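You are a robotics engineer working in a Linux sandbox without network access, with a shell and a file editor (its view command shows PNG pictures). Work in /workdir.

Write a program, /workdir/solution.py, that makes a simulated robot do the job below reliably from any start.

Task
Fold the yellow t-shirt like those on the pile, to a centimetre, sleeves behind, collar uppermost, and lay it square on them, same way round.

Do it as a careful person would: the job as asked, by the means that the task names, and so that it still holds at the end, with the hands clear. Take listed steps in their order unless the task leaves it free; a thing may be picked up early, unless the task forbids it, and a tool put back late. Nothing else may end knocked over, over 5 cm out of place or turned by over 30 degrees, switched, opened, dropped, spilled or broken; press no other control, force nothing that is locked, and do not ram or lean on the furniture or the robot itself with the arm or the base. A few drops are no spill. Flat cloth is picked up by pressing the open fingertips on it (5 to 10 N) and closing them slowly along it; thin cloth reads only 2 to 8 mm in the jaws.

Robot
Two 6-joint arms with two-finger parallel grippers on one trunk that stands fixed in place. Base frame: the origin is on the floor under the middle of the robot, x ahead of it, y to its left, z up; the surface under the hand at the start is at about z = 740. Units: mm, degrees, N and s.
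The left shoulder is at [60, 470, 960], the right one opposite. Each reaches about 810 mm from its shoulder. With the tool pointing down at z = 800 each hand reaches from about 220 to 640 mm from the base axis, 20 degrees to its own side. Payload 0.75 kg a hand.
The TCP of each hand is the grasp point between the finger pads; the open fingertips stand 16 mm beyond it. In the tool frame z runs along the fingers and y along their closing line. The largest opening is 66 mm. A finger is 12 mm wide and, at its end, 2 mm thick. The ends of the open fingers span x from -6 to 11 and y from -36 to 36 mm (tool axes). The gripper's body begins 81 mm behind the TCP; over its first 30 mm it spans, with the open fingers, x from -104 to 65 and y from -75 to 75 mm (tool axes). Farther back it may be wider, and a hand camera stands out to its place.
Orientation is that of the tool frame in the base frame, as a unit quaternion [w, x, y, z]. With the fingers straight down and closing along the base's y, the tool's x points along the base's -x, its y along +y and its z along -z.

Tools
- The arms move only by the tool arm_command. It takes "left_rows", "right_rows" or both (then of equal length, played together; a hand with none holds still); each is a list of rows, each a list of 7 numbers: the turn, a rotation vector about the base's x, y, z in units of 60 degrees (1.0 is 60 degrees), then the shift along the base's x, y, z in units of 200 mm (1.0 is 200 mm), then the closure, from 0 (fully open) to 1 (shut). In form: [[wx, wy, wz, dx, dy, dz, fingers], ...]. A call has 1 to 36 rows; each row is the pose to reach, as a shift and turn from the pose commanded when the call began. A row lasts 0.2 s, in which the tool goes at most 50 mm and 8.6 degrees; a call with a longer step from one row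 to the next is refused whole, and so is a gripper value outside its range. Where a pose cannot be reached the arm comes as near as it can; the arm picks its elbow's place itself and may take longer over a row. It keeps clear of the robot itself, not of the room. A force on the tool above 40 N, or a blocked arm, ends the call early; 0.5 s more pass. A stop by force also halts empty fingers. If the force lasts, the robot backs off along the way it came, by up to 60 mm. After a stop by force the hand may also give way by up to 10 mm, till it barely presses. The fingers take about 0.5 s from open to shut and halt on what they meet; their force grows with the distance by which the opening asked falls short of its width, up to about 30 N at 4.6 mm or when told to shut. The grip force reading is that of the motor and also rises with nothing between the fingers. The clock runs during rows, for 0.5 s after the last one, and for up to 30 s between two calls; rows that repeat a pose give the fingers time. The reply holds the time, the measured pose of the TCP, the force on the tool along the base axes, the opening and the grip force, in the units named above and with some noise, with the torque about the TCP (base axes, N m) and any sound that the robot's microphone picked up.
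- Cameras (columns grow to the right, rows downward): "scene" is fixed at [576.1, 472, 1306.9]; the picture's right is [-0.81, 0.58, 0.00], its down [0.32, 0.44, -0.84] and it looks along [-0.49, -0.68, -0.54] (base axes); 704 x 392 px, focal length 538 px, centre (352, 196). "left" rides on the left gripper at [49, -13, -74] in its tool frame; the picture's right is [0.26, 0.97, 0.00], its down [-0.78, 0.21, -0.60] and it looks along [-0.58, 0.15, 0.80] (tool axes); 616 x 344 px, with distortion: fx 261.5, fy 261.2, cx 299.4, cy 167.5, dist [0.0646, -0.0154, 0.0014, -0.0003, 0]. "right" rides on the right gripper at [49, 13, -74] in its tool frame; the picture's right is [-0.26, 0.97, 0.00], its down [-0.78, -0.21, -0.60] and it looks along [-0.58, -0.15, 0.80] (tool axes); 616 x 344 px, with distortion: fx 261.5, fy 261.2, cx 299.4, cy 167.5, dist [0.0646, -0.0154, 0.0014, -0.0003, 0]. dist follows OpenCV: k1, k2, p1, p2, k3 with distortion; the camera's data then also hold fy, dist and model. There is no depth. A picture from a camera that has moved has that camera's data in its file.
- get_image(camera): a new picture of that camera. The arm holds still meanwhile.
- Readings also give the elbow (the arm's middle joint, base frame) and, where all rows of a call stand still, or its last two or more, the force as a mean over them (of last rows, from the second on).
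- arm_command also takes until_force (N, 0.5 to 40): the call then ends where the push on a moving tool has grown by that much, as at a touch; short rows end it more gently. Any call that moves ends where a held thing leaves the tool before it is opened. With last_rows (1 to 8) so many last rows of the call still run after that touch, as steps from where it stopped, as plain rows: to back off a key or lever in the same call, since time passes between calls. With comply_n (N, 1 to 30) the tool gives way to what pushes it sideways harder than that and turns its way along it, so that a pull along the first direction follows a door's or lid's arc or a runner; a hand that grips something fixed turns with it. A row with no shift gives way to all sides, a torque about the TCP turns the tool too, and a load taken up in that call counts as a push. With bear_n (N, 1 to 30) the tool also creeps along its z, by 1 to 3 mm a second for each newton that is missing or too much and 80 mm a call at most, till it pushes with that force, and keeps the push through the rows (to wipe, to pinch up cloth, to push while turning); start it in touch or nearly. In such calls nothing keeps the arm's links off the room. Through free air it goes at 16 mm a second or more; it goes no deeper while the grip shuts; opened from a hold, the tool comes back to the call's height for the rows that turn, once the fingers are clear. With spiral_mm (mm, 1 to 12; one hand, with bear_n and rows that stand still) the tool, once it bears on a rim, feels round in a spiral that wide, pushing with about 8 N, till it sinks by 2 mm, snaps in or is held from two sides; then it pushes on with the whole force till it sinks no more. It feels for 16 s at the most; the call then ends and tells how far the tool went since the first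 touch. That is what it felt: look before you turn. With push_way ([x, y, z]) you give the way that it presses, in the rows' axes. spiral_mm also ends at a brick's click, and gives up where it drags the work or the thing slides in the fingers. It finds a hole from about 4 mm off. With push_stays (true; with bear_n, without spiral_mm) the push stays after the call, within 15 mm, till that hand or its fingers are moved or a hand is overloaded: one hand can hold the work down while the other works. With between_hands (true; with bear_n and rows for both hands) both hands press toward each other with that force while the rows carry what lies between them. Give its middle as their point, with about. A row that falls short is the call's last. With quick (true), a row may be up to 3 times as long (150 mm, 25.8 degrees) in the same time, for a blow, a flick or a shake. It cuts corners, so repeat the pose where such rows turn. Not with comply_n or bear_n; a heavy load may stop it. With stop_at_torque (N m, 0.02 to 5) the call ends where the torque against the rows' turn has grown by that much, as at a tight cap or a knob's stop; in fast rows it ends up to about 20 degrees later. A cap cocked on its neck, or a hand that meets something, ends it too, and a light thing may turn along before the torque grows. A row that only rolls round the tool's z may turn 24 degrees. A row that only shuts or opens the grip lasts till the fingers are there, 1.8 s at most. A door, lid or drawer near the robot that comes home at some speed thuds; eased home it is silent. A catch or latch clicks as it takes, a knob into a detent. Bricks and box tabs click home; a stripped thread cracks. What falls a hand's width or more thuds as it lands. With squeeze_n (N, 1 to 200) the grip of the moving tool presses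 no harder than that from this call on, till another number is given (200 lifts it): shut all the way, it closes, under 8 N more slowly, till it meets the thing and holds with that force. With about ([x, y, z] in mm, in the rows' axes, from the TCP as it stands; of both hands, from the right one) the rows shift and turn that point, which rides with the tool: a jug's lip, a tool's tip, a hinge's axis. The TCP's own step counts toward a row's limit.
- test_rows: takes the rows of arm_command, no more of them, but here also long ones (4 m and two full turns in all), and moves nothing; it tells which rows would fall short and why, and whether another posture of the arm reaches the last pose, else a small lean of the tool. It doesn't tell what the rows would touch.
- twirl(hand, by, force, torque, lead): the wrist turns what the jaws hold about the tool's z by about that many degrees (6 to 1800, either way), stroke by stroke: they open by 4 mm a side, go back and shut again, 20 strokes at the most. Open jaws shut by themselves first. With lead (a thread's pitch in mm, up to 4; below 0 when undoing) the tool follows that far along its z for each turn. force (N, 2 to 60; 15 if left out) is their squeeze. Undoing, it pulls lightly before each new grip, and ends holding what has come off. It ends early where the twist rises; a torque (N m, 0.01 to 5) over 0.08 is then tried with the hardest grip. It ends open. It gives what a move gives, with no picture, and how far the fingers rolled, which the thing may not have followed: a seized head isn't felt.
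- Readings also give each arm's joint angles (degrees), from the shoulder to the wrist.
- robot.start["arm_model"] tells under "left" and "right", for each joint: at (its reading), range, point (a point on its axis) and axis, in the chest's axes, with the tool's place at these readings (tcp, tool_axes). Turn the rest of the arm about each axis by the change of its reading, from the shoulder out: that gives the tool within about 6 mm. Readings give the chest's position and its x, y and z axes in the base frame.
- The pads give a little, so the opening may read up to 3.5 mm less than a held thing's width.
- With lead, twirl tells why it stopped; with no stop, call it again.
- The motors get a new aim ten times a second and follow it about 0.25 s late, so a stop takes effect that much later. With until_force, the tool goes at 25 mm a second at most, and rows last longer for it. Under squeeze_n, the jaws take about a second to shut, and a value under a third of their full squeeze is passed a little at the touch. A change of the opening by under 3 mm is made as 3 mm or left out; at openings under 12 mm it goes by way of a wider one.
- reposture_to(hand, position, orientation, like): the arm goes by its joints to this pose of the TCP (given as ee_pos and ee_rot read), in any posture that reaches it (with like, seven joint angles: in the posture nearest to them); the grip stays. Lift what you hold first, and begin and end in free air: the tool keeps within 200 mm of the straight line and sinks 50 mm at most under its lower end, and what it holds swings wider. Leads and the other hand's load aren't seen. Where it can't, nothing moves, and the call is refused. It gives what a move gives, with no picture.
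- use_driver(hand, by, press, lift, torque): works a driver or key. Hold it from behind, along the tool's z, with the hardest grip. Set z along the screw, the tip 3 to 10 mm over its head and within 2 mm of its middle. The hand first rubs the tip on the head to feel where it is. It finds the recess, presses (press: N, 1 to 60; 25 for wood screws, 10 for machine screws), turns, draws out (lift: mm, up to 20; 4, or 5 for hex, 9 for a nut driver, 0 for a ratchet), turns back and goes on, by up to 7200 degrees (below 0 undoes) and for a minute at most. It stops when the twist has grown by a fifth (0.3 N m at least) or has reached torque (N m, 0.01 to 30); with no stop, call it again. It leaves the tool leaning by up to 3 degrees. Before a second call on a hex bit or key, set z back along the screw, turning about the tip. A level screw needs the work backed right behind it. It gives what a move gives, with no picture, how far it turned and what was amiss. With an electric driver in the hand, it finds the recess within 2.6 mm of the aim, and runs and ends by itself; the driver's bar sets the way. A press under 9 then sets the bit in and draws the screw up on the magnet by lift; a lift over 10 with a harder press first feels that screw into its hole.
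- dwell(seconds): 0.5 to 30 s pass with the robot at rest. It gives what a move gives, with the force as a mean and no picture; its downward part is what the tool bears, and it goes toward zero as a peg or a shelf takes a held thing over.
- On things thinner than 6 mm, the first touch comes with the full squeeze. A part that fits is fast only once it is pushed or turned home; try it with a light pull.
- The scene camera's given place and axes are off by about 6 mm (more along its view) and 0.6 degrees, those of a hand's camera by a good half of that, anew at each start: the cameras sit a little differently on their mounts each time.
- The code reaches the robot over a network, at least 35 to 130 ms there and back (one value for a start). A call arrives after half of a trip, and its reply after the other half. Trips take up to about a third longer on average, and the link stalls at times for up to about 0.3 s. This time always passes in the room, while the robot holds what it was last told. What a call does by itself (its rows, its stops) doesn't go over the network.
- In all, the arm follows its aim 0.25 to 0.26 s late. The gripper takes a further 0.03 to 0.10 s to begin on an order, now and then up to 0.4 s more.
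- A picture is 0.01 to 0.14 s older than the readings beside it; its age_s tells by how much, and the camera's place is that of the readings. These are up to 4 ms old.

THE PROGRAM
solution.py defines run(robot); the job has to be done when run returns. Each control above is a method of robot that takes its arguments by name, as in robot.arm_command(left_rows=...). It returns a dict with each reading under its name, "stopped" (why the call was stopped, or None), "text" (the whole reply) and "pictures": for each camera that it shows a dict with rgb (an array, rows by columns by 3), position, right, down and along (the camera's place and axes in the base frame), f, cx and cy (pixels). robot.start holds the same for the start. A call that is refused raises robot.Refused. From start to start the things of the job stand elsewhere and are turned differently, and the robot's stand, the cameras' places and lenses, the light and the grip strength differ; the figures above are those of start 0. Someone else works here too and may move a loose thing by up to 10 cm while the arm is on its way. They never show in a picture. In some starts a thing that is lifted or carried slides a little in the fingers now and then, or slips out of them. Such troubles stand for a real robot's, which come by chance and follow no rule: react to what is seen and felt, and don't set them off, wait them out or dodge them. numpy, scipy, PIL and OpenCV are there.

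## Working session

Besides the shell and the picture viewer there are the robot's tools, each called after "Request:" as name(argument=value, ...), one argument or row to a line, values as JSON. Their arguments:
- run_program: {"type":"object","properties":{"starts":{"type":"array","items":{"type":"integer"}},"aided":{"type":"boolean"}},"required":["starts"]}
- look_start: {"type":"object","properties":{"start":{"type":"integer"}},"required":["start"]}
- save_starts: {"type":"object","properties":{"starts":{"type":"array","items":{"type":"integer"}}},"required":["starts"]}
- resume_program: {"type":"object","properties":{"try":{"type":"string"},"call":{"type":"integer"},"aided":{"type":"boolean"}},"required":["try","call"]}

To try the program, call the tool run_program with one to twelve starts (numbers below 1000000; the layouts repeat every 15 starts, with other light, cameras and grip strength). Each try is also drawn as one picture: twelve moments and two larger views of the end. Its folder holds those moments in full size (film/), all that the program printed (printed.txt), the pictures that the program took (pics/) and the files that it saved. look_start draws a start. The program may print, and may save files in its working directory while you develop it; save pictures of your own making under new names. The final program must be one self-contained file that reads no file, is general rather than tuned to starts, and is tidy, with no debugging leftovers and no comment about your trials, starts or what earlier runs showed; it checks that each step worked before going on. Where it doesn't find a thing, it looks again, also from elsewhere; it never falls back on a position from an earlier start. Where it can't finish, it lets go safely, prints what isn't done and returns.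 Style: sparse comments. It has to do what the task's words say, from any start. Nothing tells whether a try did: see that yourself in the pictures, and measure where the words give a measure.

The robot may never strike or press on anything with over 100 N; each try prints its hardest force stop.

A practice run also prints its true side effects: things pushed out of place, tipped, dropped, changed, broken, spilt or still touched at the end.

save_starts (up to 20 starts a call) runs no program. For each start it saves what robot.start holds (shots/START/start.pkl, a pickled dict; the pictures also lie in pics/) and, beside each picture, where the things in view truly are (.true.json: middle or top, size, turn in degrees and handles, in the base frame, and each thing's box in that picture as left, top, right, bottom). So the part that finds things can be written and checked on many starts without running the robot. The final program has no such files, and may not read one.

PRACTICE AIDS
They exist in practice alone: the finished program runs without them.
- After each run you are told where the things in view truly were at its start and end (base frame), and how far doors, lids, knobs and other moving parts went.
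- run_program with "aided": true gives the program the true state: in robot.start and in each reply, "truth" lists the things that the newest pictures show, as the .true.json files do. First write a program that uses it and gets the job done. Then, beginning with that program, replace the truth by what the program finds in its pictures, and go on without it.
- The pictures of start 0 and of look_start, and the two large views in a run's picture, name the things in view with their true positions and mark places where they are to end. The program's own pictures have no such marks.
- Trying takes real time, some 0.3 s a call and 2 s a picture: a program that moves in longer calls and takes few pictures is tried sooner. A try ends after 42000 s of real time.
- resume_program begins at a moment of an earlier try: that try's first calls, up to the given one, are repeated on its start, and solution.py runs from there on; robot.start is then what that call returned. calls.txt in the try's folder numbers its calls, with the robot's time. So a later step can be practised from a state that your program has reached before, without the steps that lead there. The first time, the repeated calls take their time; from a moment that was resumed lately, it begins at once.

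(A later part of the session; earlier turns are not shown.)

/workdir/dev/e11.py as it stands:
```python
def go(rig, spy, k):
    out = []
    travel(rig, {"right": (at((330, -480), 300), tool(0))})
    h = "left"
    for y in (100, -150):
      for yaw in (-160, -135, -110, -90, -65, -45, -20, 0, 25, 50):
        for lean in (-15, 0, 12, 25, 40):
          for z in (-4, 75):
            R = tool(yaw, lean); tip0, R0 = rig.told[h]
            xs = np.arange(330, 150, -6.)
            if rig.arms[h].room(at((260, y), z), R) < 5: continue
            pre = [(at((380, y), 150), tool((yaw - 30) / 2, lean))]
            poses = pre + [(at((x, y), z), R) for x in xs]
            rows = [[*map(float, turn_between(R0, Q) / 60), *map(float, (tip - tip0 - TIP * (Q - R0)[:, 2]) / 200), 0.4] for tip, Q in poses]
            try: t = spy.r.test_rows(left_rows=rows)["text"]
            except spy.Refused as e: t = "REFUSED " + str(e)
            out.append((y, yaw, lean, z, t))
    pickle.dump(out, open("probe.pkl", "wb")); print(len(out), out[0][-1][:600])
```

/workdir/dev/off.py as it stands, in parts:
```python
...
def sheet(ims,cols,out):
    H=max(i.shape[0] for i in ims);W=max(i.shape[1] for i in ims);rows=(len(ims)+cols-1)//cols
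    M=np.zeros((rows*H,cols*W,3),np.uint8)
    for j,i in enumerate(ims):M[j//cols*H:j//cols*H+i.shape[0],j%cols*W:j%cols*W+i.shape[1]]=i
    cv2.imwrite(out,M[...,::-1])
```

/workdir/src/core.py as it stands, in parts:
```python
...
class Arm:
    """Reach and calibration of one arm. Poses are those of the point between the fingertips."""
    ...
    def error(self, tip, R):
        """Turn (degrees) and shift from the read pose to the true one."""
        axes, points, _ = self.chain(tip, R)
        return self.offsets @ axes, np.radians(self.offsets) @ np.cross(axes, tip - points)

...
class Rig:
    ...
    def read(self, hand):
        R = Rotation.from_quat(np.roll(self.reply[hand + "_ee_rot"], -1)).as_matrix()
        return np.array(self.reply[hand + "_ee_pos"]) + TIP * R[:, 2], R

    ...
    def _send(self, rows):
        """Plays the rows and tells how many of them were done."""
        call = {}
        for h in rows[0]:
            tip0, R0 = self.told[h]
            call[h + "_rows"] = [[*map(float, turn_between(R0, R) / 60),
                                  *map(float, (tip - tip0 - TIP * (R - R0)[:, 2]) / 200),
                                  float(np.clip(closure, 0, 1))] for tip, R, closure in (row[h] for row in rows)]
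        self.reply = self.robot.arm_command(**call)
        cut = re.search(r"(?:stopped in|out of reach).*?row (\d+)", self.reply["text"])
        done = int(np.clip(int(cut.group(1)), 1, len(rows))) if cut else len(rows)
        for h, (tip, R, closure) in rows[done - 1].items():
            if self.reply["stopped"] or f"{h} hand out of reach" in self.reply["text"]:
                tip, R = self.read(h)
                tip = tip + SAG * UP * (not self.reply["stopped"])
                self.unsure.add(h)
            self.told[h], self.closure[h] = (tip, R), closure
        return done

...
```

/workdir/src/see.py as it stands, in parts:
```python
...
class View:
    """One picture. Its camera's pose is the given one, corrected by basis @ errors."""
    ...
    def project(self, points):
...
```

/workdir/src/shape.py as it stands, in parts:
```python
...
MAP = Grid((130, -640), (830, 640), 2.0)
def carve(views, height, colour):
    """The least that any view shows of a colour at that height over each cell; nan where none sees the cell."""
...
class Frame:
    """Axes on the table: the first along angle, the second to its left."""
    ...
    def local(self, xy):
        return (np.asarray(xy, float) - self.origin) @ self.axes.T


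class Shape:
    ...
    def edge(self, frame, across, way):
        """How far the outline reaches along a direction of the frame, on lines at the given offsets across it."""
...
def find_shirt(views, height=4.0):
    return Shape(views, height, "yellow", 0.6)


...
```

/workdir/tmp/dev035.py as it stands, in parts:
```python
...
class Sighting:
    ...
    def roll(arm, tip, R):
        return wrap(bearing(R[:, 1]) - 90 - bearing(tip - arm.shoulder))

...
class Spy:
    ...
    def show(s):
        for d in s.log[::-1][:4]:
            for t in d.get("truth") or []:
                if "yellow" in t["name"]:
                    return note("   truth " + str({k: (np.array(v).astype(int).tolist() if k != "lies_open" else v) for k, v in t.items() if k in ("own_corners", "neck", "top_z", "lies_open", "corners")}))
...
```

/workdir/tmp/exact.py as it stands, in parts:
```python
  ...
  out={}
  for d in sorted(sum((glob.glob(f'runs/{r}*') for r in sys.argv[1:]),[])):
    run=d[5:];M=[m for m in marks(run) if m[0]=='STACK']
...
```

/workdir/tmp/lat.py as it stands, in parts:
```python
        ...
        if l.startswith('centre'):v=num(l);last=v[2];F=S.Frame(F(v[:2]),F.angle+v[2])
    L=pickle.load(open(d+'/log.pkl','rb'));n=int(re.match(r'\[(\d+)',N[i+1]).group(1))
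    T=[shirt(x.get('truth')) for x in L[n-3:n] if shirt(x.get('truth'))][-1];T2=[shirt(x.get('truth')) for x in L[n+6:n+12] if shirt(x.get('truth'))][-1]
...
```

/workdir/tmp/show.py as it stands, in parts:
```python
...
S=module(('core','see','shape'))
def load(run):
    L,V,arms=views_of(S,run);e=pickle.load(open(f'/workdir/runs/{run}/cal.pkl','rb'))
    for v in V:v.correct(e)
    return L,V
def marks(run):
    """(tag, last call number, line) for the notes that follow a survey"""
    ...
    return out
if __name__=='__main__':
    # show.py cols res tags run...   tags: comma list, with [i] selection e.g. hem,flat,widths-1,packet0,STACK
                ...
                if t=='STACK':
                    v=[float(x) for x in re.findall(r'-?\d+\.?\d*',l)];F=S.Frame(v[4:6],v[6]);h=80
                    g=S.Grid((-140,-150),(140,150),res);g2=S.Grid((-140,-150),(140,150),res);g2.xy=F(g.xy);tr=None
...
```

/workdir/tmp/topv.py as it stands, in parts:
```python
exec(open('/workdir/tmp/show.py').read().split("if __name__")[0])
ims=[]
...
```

View /workdir/tmp/a.png

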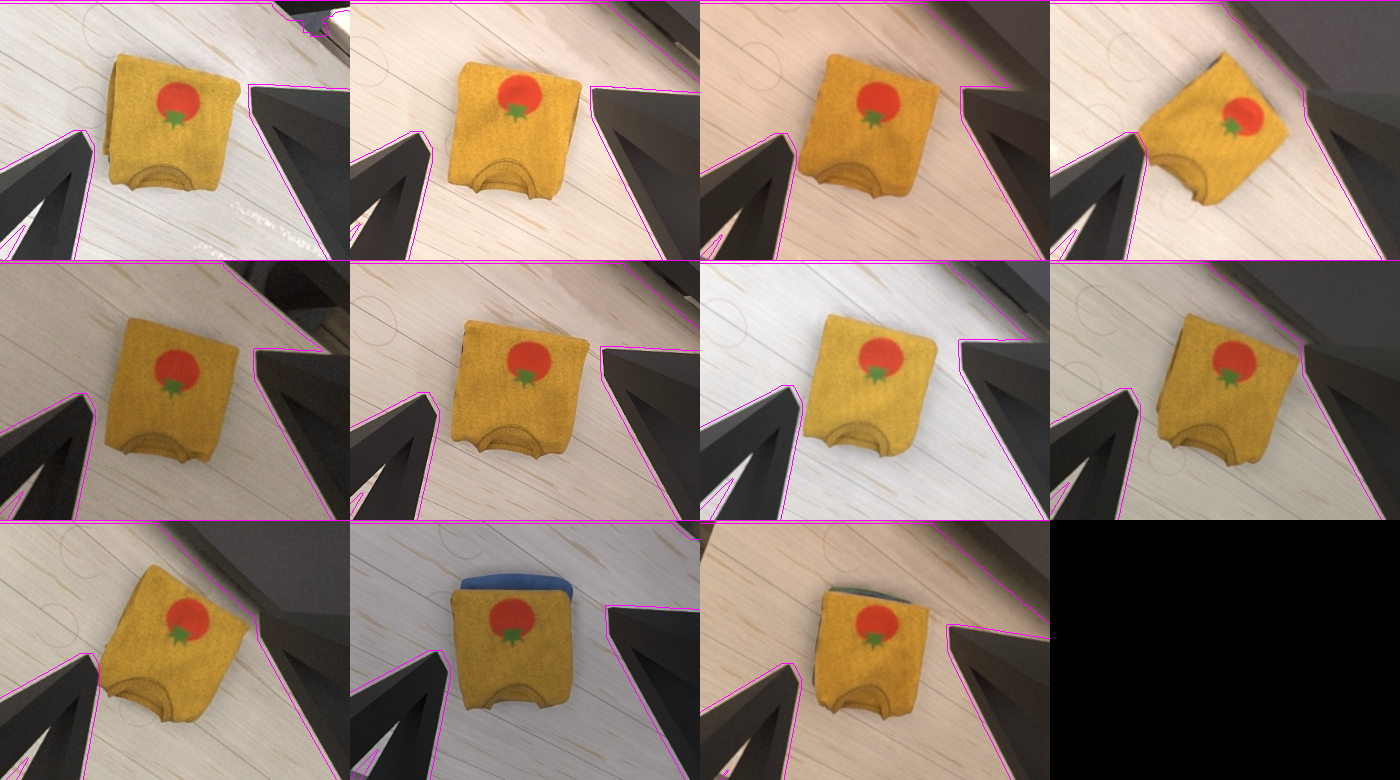

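```bash
cd /workdir; grep -n -A32 -E '^SHIFTED' runs/036_start196/notes.txt | tail -95 | cut -c1-170 | grep -vE 'rows=[0-9]+ \| r [^|]*$' | head -70; cat > tmp/pv.py <<'E'
exec(open('/workdir/tmp/show.py').read().split("if __name__")[0])
num=lambda l:[float(x) for x in re.findall(r'-?\d+\.?\d*',re.sub(r'float64','',l))]
ims=[]
for run in sys.argv[1:]:
    L,V=load(run);t,n,l=[m for m in marks(run) if m[0]=='STACK'][-1];v=num(l);F=S.Frame(v[4:6],v[6])
    W=[v for v in V if v.n<=n+2 and v.camera!='scene'][-9:]
    for v in [W[0],W[2],W[5],W[8]]:
        im=v.rgb.copy()
        for h,c in((0,(255,0,0)),(61,(0,255,0))):
            p=v.project(np.array([[*F(q),740+h] for q in((99,90),(99,-90),(-99,-90),(-99,90))]));cv2.polylines(im,[p.round().astype(np.int32)],True,c,1)
        ims.append(im[:280,100:520])
sheet(ims,4,'/workdir/tmp/a.png')
E
python tmp/pv.py 036_start196 036_start197 035_start181
```

```text
25:SHIFTED -27
26-[28] t=79.4 r=8 rows=12 | l [ 385  317 1059] F[-7  4 -4] o66.0 | r [ 386  -54 1038] F[-3 -4 -1] o65.9
27-[31] t=82.8 r=6 rows=12 | l [ 313  171 1083] F[-7  7 -6] o66.0 | r [ 329 -379 1047] F[4 2 2] o65.9
28-cuffs [(array([337., 227.]), -126, 42), (array([459.,  84.]), 31, 62)]
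29-[33] t=87.3 r=9 rows=14 | l [334 228 878] F[ 1 -1  3] o42.2 | r [454  82 883] F[-9 -9 -1] o62.9
30-[34] t=88.5 r=3 rows=3 | l [334 229 792] F[ 1 -1  3] o42.2 | r [454  84 804] F[1 0 2] o62.9
31-[35] t=90.0 r=18 rows=4 | l [336 230 744] F[-2  1 11] o42.2 | r [455  85 758] F[-8 -9 10] o63.2
32-[36] t=92.2 r=59 rows=8 | l [333 234 762] F[ 4 -3 -6] o4.9 | r [453  79 749] F[ 8 10 -6] o3.0
33-[37] t=99.8 r=153 rows=33 | l [286 246 844] F[-2 -1 -4] o40.0 | r [ 288 -192  851] F[ 0  1 -4] o40.0
34-[38] t=102.4 r=6 rows=9 | l [ 439  221 1077] F[-10   7  -7] o66.0 | r [ 437 -190 1070] F[-9 -6 -5] o66.0
35-[41] t=105.8 r=7 rows=12 | l [ 234   32 1057] F[-5 11 -5] o66.0 | r [ 289 -299 1081] F[4 4 4] o66.0
36-hem [565.  35.] -0.3 0.9 0.0
37:SHIFTED -27
38-hem [565.  35.] -0.3 0.9 0.0
39-[44] t=110.5 r=9 rows=11 | l [540 182 873] F[ 0 -1  2] o37.7 | r [ 541 -110  873] F[-10  -9  -1] o38.1
40-[45] t=111.7 r=3 rows=3 | l [541 181 789] F[ 2 -1  1] o37.7 | r [ 542 -108  790] F[1 0 2] o38.1
41-[46] t=113.2 r=18 rows=4 | l [543 180 743] F[-1  1  7] o37.7 | r [ 543 -107  743] F[-2 -2  7] o38.0
42-[47] t=115.2 r=53 rows=7 | l [536 166 751] F[ 6 -4 -5] o2.1 | r [531 -93 749] F[ 2  1 -5] o2.2
43-[48] t=116.8 r=34 rows=4 | l [622 155 756] F[-14   9   2] o2.1 | r [ 627 -103  762] F[1 3 1] o2.1
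44-[49] t=118.8 r=37 rows=7 | l [631 181 819] F[ 0  1 -4] o26.7 | r [ 629 -128  822] F[ 1  1 -4] o26.1
45-[50] t=122.3 r=8 rows=14 | l [ 483  243 1057] F[14 -8  5] o66.0 | r [ 482 -212 1047] F[12  8  4] o66.0
46-[53] t=125.8 r=7 rows=12 | l [ 259   28 1049] F[-3  8 -5] o66.0 | r [ 340 -300 1080] F[6 4 1] o66.0
47-hem [648.  25.] 0.1 1.2 0.0
48-hem [648.  25.] 0.1 1.2 0.0
49-[56] t=129.8 r=8 rows=9 | l [436 180 875] F[ 2 -1  2] o36.0 | r [ 440 -141  881] F[-2 -1  2] o36.1
50-[57] t=131.0 r=3 rows=3 | l [437 178 790] F[ 2 -1  2] o36.0 | r [ 442 -139  794] F[1 0 2] o36.1
51-[58] t=132.5 r=23 rows=4 | l [439 176 744] F[-2  1 12] o36.3 | r [ 445 -141  744] F[-2 -2  7] o36.1
52-[59] t=134.5 r=57 rows=7 | l [421 177 760] F[ 6 -5 -4] o2.0 | r [ 423 -141  761] F[ 6  4 -3] o3.4
53-[60] t=136.8 r=41 rows=8 | l [363 181 783] F[ 2 -2  3] o2.0 | r [ 358 -143  784] F[2 2 1] o3.4
54-[61] t=138.8 r=31 rows=7 | l [334 184 833] F[-1  1 -4] o26.8 | r [ 331 -145  836] F[ 1  1 -4] o26.7
55-[62] t=141.3 r=6 rows=9 | l [ 437  219 1077] F[-9  6 -7] o65.5 | r [ 437 -191 1069] F[-9 -6 -5] o65.7
56-[65] t=144.6 r=6 rows=12 | l [ 234   31 1059] F[-5 10 -5] o65.5 | r [ 291 -300 1080] F[4 4 2] o65.7
57-hem [644.  22.] 1.1 0.9 0.0
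58-short 5 [69. 67.]
59-[68] t=149.2 r=9 rows=12 | l [424 248 944] F[ 3 -4  2] o65.5 | r [609 -29 849] F[-7 -4  2] o0.0
61-[70] t=153.9 r=64 rows=12 | l [402  74 758] F[ 7 -8 -4] o65.5
62-[71] t=158.4 r=97 rows=19 | l [251  67 871] F[ 0  0 -5] o65.5
63-[72] t=160.1 r=23 rows=5 | l [273 205 938] F[ 5 -6  0] o65.5 | r [611 -89 877] F[ 9  4 -4] o0.0
64-[73] t=162.7 r=9 rows=10 | l [606  25 843] F[-8  4  2] o0.0 | r [ 427 -212  938] F[ 7  4 -1] o66.0
65-[74] t=164.4 r=16 rows=5 | l [611  19 749] F[-7  6 13] o0.0
68-[77] t=173.5 r=18 rows=5 | l [611  87 872] F[ 9 -5 -5] o0.0 | r [ 272 -174  941] F[5 6 0] o66.0
69-[78] t=176.4 r=6 rows=10 | l [ 444  220 1071] F[ 3 -2  0] o66.0 | r [ 438 -192 1069] F[-4 -4 -2] o66.0
--
145:SHIFTED 7
146-[152] t=311.8 r=4 rows=2 | l [ 327  383 1043] F[0 0 0] o65.9 | r [ 401 -258 1104] F[-6 -3 -5] o65.7
147-pile seen [ 499. -201.] 33 1.3 1.0
148-[154] t=314.8 r=6 rows=10 | l [ 522  274 1053] F[-12   4  -6] o65.9 | r [ 581 -266 1011] F[-5 -1  0] o65.7
149-[157] t=318.2 r=6 rows=12 | l [ 371   13 1025] F[ 10 -15   5] o65.9 | r [ 508 -297 1069] F[14  6  7] o65.7
150-packet [553.  29.] 14 6 L 192 W 159 [92. 93. 89.] [106.   88.5  89. ] [77.5 79.5 78.5 80.5 81.5] [85.  78.5 81.5 80.  73. ]
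151-high 105 120 [   3. -172.]
152-[160] t=322.2 r=7 rows=11 | l [453  74 877] F[ 0 -1  2] o42.1 | r [479 -55 872] F[-9 -6  0] o41.9
153-[161] t=323.4 r=3 rows=3 | l [453  75 792] F[ 2 -1  2] o42.1 | r [479 -55 795] F[0 0 2] o41.9
154-[162] t=324.9 r=34 rows=4 | l [455  70 747] F[-8  5 14] o41.9 | r [481 -53 749] F[-6 -5 10] o41.6
155-[163] t=326.9 r=69 rows=7 | l [469  77 756] F[ 8 -5 -5] o6.1 | r [494 -49 755] F[ 8  6 -2] o7.2
156-[164] t=332.2 r=164 rows=23 | l [ 400 -180  825] F[ 1 -3  2] o3.8 | r [ 464 -297  827] F[ 7  2 -2] o3.6
157-[165] t=334.3 r=62 rows=7 | l [ 380 -195  883] F[  9 -18  -3] o26.8 | r [ 443 -312  904] F[ 0  1 -3] o26.7
158-[166] t=337.0 r=12 rows=10 | l [ 307  -56 1026] F[  7 -15   4] o65.7 | r [ 642 -265 1092] F[11  4  5] o65.7
159-[169] t=339.7 r=6 rows=7 | l [ 451   34 1036] F[ 2 -1  3] o65.7 | r [ 502 -355 1100] F[12  4  7] o65.7
160-packet [ 498. -207.] 33 6 L 189 W 168 [95. 92. 91.] [95.5 80.5 96.5] [80.  78.5 83.  89.5 92.5] [85.5 81.5 81.  84.  87. ]
161-STACK [-2. -4.] 189 168 [ 499. -201.] 32.5 0.0
162-[172] t=342.6 r=5 rows=4 | l [ 452   33 1034] F[-3  4  0] o32.8 | r [ 506 -354 1105] F[-10  -3  -6] o32.6
163-[173] t=345.6 r=6 rows=12 | l [ 330  379 1041] F[ 7 -2  2] o32.8 | r [ 405 -256 1100] F[8 6 4] o65.5
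164-pile seen [ 499. -200.] 32 2.9 1.0
165-push right (398.3-227.6j) (449.4-207j) 26.1 (544.6-178.7j) 20.3
166-[175] t=349.0 r=7 rows=8 | l [ 329  379 1040] F[ 5 -1  2] o32.8 | r [ 361 -248  890] F[1 0 2] o0.0
170-[179] t=356.6 r=5 rows=9 | l [ 328  379 1040] F[ 3 -1  0] o32.8 | r [ 429 -245 1095] F[-7 -4 -5] o66.0
171-pile seen [ 572. -181.] 21 2.6 0.83
172-push right (590-270.1j) (560.5-246.2j) 107.2 (562.7-153j) 13.3
173-[181] t=360.3 r=8 rows=12 | l [ 328  379 1040] F[ 3 -1  1] o32.8 | r [ 593 -306  888] F[-12  -2   0] o0.0
177-[185] t=368.1 r=6 rows=10 | l [ 327  379 1040] F[3 0 0] o32.8 | r [ 437 -233 1077] F[8 6 3] o65.8
```

View /workdir/tmp/a.png

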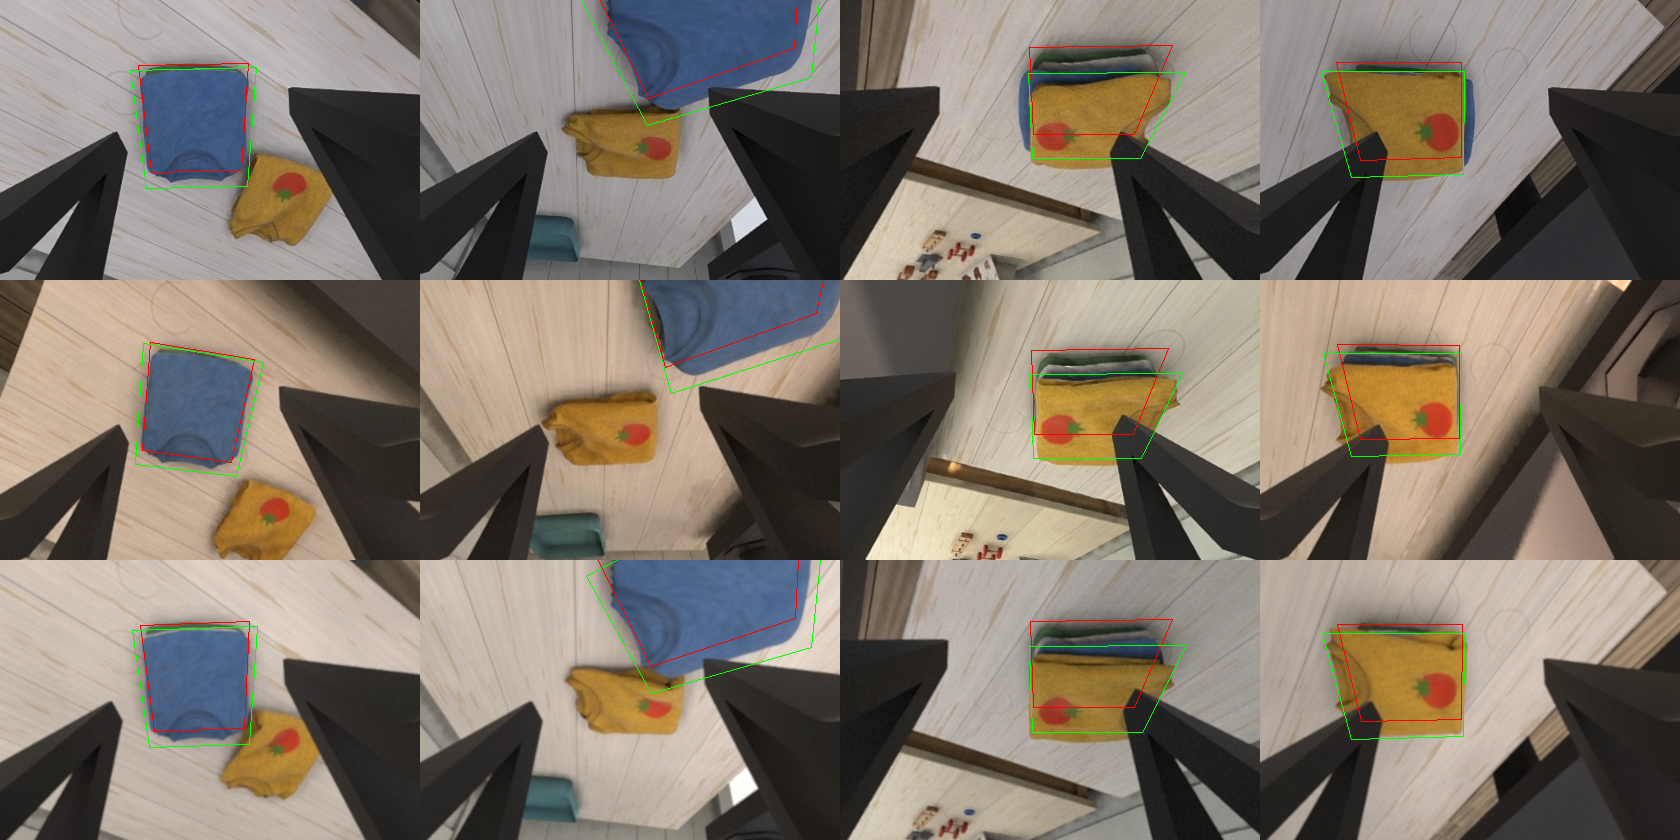

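```bash
cd /workdir; for d in runs/03[345]_*; do echo ${d#runs/} $(grep -E '^(high|BOX|TRUE|STACK)' $d/notes.txt | sed -E 's/own.*neck/neck/; s/TRUE slab z [0-9]+ corners//; s/\.0\b//g; s/\. / /g; s/\.\]/]/g' | tr '\n' ' ' | tr -s ' '); done | sed -E 's/STACK \[[^]]*\] [0-9]+ [0-9]+//; s/, /,/g'
```

```text
033_start130 high 105 120 [ 11 -192]  [ 436 -221] 20.9 0 [[74,-92],[79,76],[-105,79],[-99,-91]] neck [81,-14] top 833 BOX u -40 91 w -93 24 slab2 [0 0]
033_start151 high 105 120 [ 19 -174]  [ 480 -196] 32.8 196 [[86,-93],[83,81],[-98,86],[-109,-84]] neck [95,-10] top 833 BOX u -109 99 w -102 91 slab2 [0 0]
033_start152 high 105 120 [ -46 -213]  [ 383 -214] 15.7 336 [[102,-72],[77,109],[-108,95],[-107,-88]] neck [104,24] top 832 BOX u -105 110 w -91 117 slab2 [0 0]
033_start153 high 105 120 [ -91 -232]  [ 387 -238] 19.3 132 [[94,-78],[89,75],[-93,88],[-99,-83]] neck [96,3] top 835 BOX u -99 103 w -96 96 slab2 [0 0]
033_start154 high 105 120 [ -98 -243]  [ 337 -271] 20 296 [[93,-83],[89,98],[-96,88],[-98,-83]] neck [101,8] top 830 BOX u -112 93 w -96 102 slab2 [0 0]
033_start155 high 105 120 [-134 -216]  [ 348 -216] 12.2 0 [[88,-83],[94,60],[-89,84],[-96,-86]] neck [90,-11] top 834 BOX u -98 94 w -98 82 slab2 [0 0]
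033_start156
033_start157 high 105 120 [ -36 -200]  [ 429 -224] 32.5 80 [[95,-78],[84,80],[-95,80],[-96,-87]] neck [93,-2] top 834 BOX u -95 107 w -106 75 slab2 [0 0]
033_start158 high 105 120 [ -37 -201]  [ 411 -209] 19.9 0 [[91,-81],[84,87],[-91,81],[-103,-68]] neck [92,3] top 834 BOX u -99 106 w -91 83 slab2 [0 0]
033_start159 high 105 120 [-119 -214]  [ 333 -171] -13.2 136 [[94,90],[-82,84],[-97,-77],[67,-102]] neck [92,10] top 834 BOX u -96 101 w -103 106 slab2 [0 0]
033_start160 high 105 120 [ -28 -194]  [ 433 -217] 30.9 0 [[92,-81],[78,82],[-99,63],[-95,-82]] neck [94,0] top 834 BOX u -98 101 w -98 80 slab2 [0 0]
033_start161 high 105 120 [ -41 -203]  [ 431 -221] 27.4 232 [[92,-67],[72,100],[-100,85],[-101,-86]] neck [92,12] top 833 BOX u -102 100 w -99 103 slab2 [0 0]
034_start162 high 105 120 [-117 -229]  [ 355 -233] 9.9 0 [[84,-99],[88,81],[-95,84],[-102,-77]] neck [97,-3] top 832 BOX u -104 104 w -99 89 slab2 [0 0]
034_start163 high 105 120 [ -57 -203]  [ 404 -241] 25.3 124 [[87,-97],[91,100],[-93,90],[-90,-80]] neck [105,11] top 837 BOX u -102 101 w -103 93 slab2 [0 0]
034_start164 high 105 120 [-109 -251]  [ 337 -270] 19.5 312 [[83,-82],[78,102],[-97,92],[-104,-77]] neck [96,14] top 830 BOX u -95 111 w -99 108 slab2 [0 0]
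034_start165 high 105 120 [ -98 -243]  [ 333 -246] 10.7 248 [[85,-93],[70,102],[-99,88],[-99,-84]] neck [93,9] top 837 BOX u -94 107 w -95 105 slab2 [0 0]
034_start166 high 107 120 [ 52 -160]  [ 511 -189] 31.2 0 [[102,-93],[89,83],[-93,68],[-93,-87]] neck [103,-6] top 838 BOX u -91 106 w -103 79 slab2 [0 0]
034_start167 high 105 120 [ -14 -187]  [ 412 -207] 19.2 0 [[79,-86],[85,104],[-91,93],[-101,-84]] neck [97,3] top 835 BOX u -98 104 w -98 111 slab2 [0 0]
034_start168 high 105 120 [ -63 -237]  [ 396 -238] 20.7 108 [[101,-77],[80,115],[-90,81],[-97,-84]] neck [106,10] top 831 BOX u -98 109 w -98 109 slab2 [0 0]
034_start169 high 105 120 [ -80 -251]  [ 335 -265] 16 260 [[91,-89],[77,105],[-97,88],[-98,-85]] neck [101,8] top 835 BOX u -111 93 w -99 108 slab2 [0 0]
034_start170 high 105 120 [ -98 -213]  [ 348 -219] 11.8 88 [[91,-85],[76,104],[-97,94],[-101,-89]] neck [98,3] top 836 BOX u -109 105 w -106 113 slab2 [0 0]
034_start171 high 105 120 [ 8 -183]  [ 451 -199] 24.2 184 [[89,-95],[82,97],[-100,81],[-98,-90]] neck [98,6] top 832 BOX u -94 110 w -101 97 slab2 [0 0]
034_start172 high 105 120 [ -64 -209]  [ 411 -233] 25.1 112 [[86,-80],[75,92],[-96,78],[-106,-78]] neck [89,4] top 829 BOX u -103 99 w -108 86 slab2 [0 0]
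034_start173 high 105 120 [ -50 -201]  [ 404 -214] 21.2 444 [[69,-100],[88,78],[-94,91],[-106,-80]] neck [94,-14] top 833 BOX u -102 103 w -102 95 slab2 [0 0]
035_start174 high 105 120 [-137 -223]  [ 350 -223] 7.4 0 [[95,-92],[74,79],[-93,73],[-98,-85]] neck [98,-10] top 837 BOX u -102 101 w -104 82 slab2 [0 0]
035_start175 high 105 120 [ 7 -184]  [ 436 -221] 24.6 12 [[90,-88],[85,82],[-98,83],[-104,-74]] neck [92,-8] top 838 BOX u -103 102 w -106 83 slab2 [0 0]
035_start176 high 105 120 [ 2 -188]  [ 445 -221] 23.3 936 [[88,-82],[82,92],[-97,87],[-98,-82]] neck [93,10] top 833 BOX u -105 96 w -86 99 slab2 [0 0]
035_start177 high 105 120 [-143 -195]  [ 354 -233] 17.3 0 [[98,-78],[84,86],[-90,75],[-80,-93]] neck [97,6] top 834 BOX u -92 105 w -93 77 slab2 [0 0]
035_start178 high 105 120 [ -82 -212]  [ 395 -232] 20.4 48 [[81,-96],[89,86],[-99,86],[-106,-74]] neck [92,-5] top 834 BOX u -113 92 w -104 84 slab2 [0 0]
035_start179 high 105 120 [-162 -243]  [ 337 -267] 18.8 420 [[91,-73],[76,106],[-92,82],[-94,-77]] neck [104,7] top 833 BOX u -87 120 w -96 103 slab2 [0 0]
035_start180 high 105 120 [-116 -232]  [ 334 -242] 11.5 112 [[58,-110],[73,99],[-89,86],[-102,-80]] neck [91,3] top 842 BOX u -93 104 w -106 107 slab2 [0 0]
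035_start181 high 105 120 [ 16 -159]  [ 497 -195] 33.8 20 [[85,-97],[86,70],[-92,77],[-92,-94]] neck [93,-25] top 834 BOX u -100 99 w -109 75 slab2 [0 0]
035_start182 high 105 120 [ -37 -199]  [ 411 -212] 19.1 160 [[100,-78],[88,96],[-100,90],[-98,-81]] neck [107,6] top 835 BOX u -101 114 w -98 112 slab2 [0 0]
035_start183 high 105 120 [-113 -233]  [ 394 -238] 16.8 0 [[90,-89],[81,82],[-91,75],[-107,-78]] neck [98,-36] top 836 BOX u -103 106 w -92 76 slab2 [0 0]
035_start184 high 105 120 [-110 -247]  [ 339 -271] 20.4 0 [[79,-100],[93,63],[-99,69],[-100,-88]] neck [95,-28] top 833 BOX u -112 97 w -96 90 slab2 [0 0]
035_start185 high 105 120 [-111 -208]  [ 349 -216] 12.6 0 [[86,-78],[77,90],[-99,90],[-102,-79]] neck [94,-8] top 835 BOX u -107 100 w -91 96 slab2 [0 0]
```

```bash
cd /workdir; cat > tmp/rel.py <<'E'
exec(open('/workdir/tmp/show.py').read().split("if __name__")[0])
import glob
num=lambda l:[float(x) for x in re.findall(r'-?\d+\.?\d*',re.sub(r'float64','',l))]
np.set_printoptions(suppress=True,linewidth=170)
for d in sorted(sum((glob.glob(f'runs/{r}*') for r in sys.argv[1:]),[])):
    N=open(d+'/notes.txt').read().split('\n')
    k=[i for i,l in enumerate(N) if l.startswith('high')];st=[l for l in N if l.startswith('STACK')]
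    if not k or not st:continue
    v=num(st[0]);F=S.Frame(v[4:6],v[6]);i=k[-1]
    L=pickle.load(open(d+'/log.pkl','rb'));e=pickle.load(open(d+'/cal.pkl','rb'));arms={h:S.Arm(h,L[0]) for h in S.HANDS}
    for h in arms:arms[h].offsets=e[S.View.ERRORS[h]][:6]
    def tip(x,h):
        R=S.Rotation.from_quat(np.roll(x[h+'_ee_rot'],-1)).as_matrix();t=np.array(x[h+'_ee_pos'])+16*R[:,2];t=t+arms[h].error(t,R)[1];return np.r_[F.local(t[:2]),t[2]-740].round().astype(int)
    n=int(re.match(r'\[(\d+)',N[i+1]).group(1));C=[x for x in L[n:n+9] if x['tag']=='arm_command']
    print(d[14:],'z0',*[tip(C[2],h)[2] for h in S.HANDS],'end',*[tip(C[4],h) for h in S.HANDS],'up',*[tip(C[5],h) for h in S.HANDS],np.round(C[4]['left_contact_force']),np.round(C[4]['right_contact_force']),len(C[4]['args']['left_rows']))
E
python tmp/rel.py 036_ 035_start181 034_start166 033_start151; ls runs/036_start196/film
```

```text
151 z0 8 6 end [-79  70  80] [-86 -63  86] up [-104   68  137] [-112  -70  165] [-3.  6.  2.] [ 6.  3. -1.] 24
166 z0 4 9 end [-73  68  82] [-81 -62  78] up [-102   66  137] [-102  -68  160] [-1.  3.  2.] [ 8.  4. -2.] 25
181 z0 4 6 end [-75  72  78] [-75 -64  83] up [-102   68  137] [-101  -67  163] [-5. 15.  2.] [ 8.  4. -4.] 23
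186 z0 7 7 end [-81  69  83] [-85 -63  88] up [-105   69  135] [-112  -69  161] [ 1. -1.  2.] [ 4.  2. -1.] 23
187 z0 8 11 end [-72  70  81] [-80 -66  91] up [-105   69  139] [-111  -65  164] [-5. 12.  1.] [3. 1. 2.] 24
188 z0 8 2 end [-78  68  86] [-81 -63  91] up [-108   68  145] [-111  -72  163] [ 2. -4.  3.] [0. 1. 3.] 24
189 z0 6 10 end [-76  71  68] [-75 -68  95] up [-103   69  137] [-108  -74  168] [  6. -13.   1.] [0. 1. 4.] 27
190 z0 9 7 end [-78  68  88] [-81 -64  84] up [-100   71  138] [-112  -68  155] [ 1. -3.  3.] [1. 1. 3.] 24
191 z0 9 5 end [-76  69  86] [-80 -62  87] up [-101   71  140] [-109  -68  162] [ 1. -2.  3.] [3. 3. 1.] 23
192 z0 8 9 end [-76  67  87] [-77 -67  94] up [-104   69  142] [-104  -69  168] [ 0. -1.  2.] [ 1. -1.  3.] 26
193 z0 8 8 end [-77  69  87] [-77 -64  91] up [-105   70  139] [-108  -67  163] [ 1. -3.  4.] [2. 2. 4.] 24
194 z0 10 4 end [-71  68  86] [-74 -65  83] up [-99  67 145] [-103  -67  161] [-0.  1.  2.] [0. 1. 3.] 26
195 z0 12 14 end [-77  71  83] [-80 -69  84] up [-104   69  138] [-108  -70  160] [-1.  6.  2.] [2. 0. 3.] 26
196 z0 6 7 end [-73  69  83] [-80 -64  85] up [-98  67 142] [-106  -66  162] [ 1. -3.  2.] [ 7.  2. -2.] 23
197 z0 6 4 end [-71  70  84] [-75 -63  97] up [-100   70  136] [-106  -67  169] [ 2. -1.  4.] [0. 1. 3.] 24
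00_0s.png
01_15s.png
02_56s.png
03_79s.png
04_106s.png
05_126s.png
06_163s.png
07_197s.png
08_235s.png
09_280s.png
10_332s.png
11_370s.png
```

View /workdir/runs/036_start196/film.png

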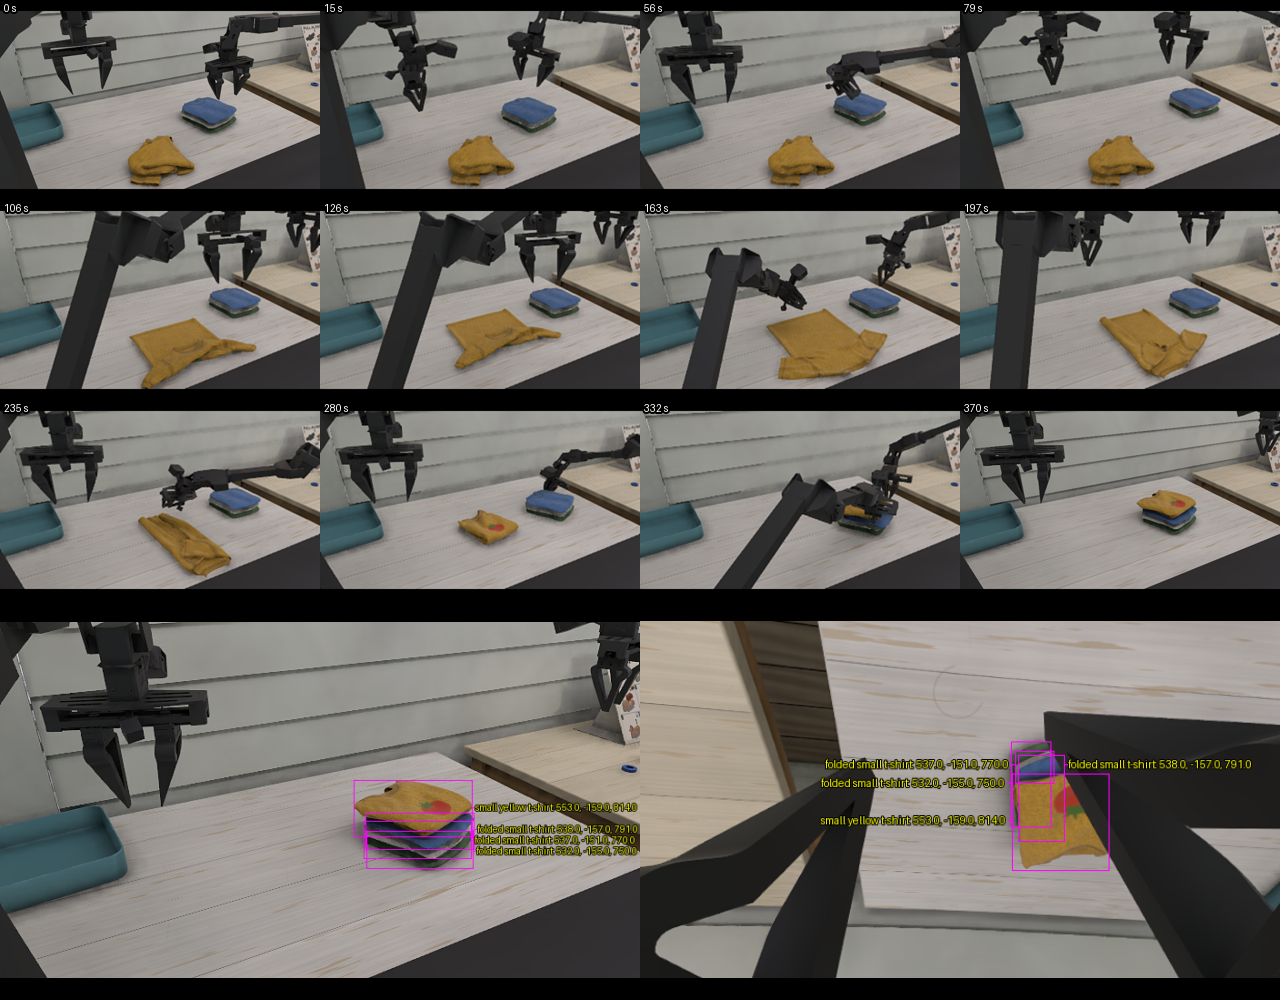

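```bash
cd /workdir; cat > tmp/blue.py <<'E'
exec(open('/workdir/tmp/show.py').read().split("if __name__")[0])
import glob
num=lambda l:[float(x) for x in re.findall(r'-?\d+\.?\d*',re.sub(r'float64','',l))]
for d in sorted(sum((glob.glob(f'runs/{r}*') for r in sys.argv[1:]),[])):
    run=d[5:];M=[m for m in marks(run) if m[0]=='STACK']
    if not M:continue
    L,V=load(run);t,n,l=M[-1];v=num(l);F=S.Frame(v[4:6],v[6])
    W=[v for v in V if v.n>n+2 and v.camera!='scene'][:1]
    if not W:continue
    sh=S.find_shirt(W,75)
    b=S.ndimage.binary_opening(S.carve(W,55,'blue')>0.15)&(sh.field>-50);p=F.local(S.MAP.xy[b])
    near=sh.edge(F,[-60,-30,0,30,60],(-1,0));T=[x for x in open(d+'/notes.txt') if x.startswith('TRUE')]
    tr=np.sort(np.array(num(T[0])[1:9]).reshape(4,2)[:,0])[:2].mean() if T else ''
    print(run,'view %.2f'%sh.in_view,'near',near.mean().round(),'true',tr,'blue',b.sum(),(-sh.field[b].min(initial=0)).round(),(-p[:,0].min(initial=0)).round())
E
python tmp/blue.py 036_ 035_
```

```text
035_start174 view 0.88 near 97.0 true -95.5 blue 0 -0.0 -0.0
035_start175 view 1.00 near 101.0 true -101.0 blue 0 -0.0 -0.0
035_start176 view 1.00 near 98.0 true -97.5 blue 0 -0.0 -0.0
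035_start177 view 1.00 near 90.0 true -85.0 blue 0 -0.0 -0.0
035_start178 view 1.00 near 101.0 true -102.5 blue 0 -0.0 -0.0
035_start179 view 1.00 near 93.0 true -93.0 blue 0 -0.0 -0.0
035_start180 view 1.00 near 96.0 true -95.5 blue 0 -0.0 -0.0
035_start181 view 1.00 near 98.0 true -92.0 blue 61 13.0 -0.0
035_start182 view 1.00 near 100.0 true -99.0 blue 0 -0.0 -0.0
035_start183 view 1.00 near 99.0 true -99.0 blue 0 -0.0 -0.0
035_start184 view 0.94 near 100.0 true -99.5 blue 0 -0.0 -0.0
035_start185 view 0.85 near 103.0 true -100.5 blue 0 -0.0 -0.0
036_start186 view 1.00 near 106.0 true  blue 0 -0.0 -0.0
036_start187 view 1.00 near 98.0 true  blue 0 -0.0 -0.0
036_start188 view 1.00 near 98.0 true  blue 0 -0.0 -0.0
036_start189 view 0.91 near 90.0 true  blue 0 -0.0 -0.0
036_start190 view 1.00 near 103.0 true  blue 0 -0.0 -0.0
036_start191 view 1.00 near 101.0 true  blue 0 -0.0 -0.0
036_start193 view 1.00 near 102.0 true  blue 0 -0.0 -0.0
036_start194 view 1.00 near 96.0 true  blue 0 -0.0 -0.0
036_start195 view 0.90 near 102.0 true  blue 0 -0.0 -0.0
036_start196 view 1.00 near 97.0 true  blue 667 21.0 118.0
036_start197 view 1.00 near 89.0 true  blue 0 -0.0 -0.0
```

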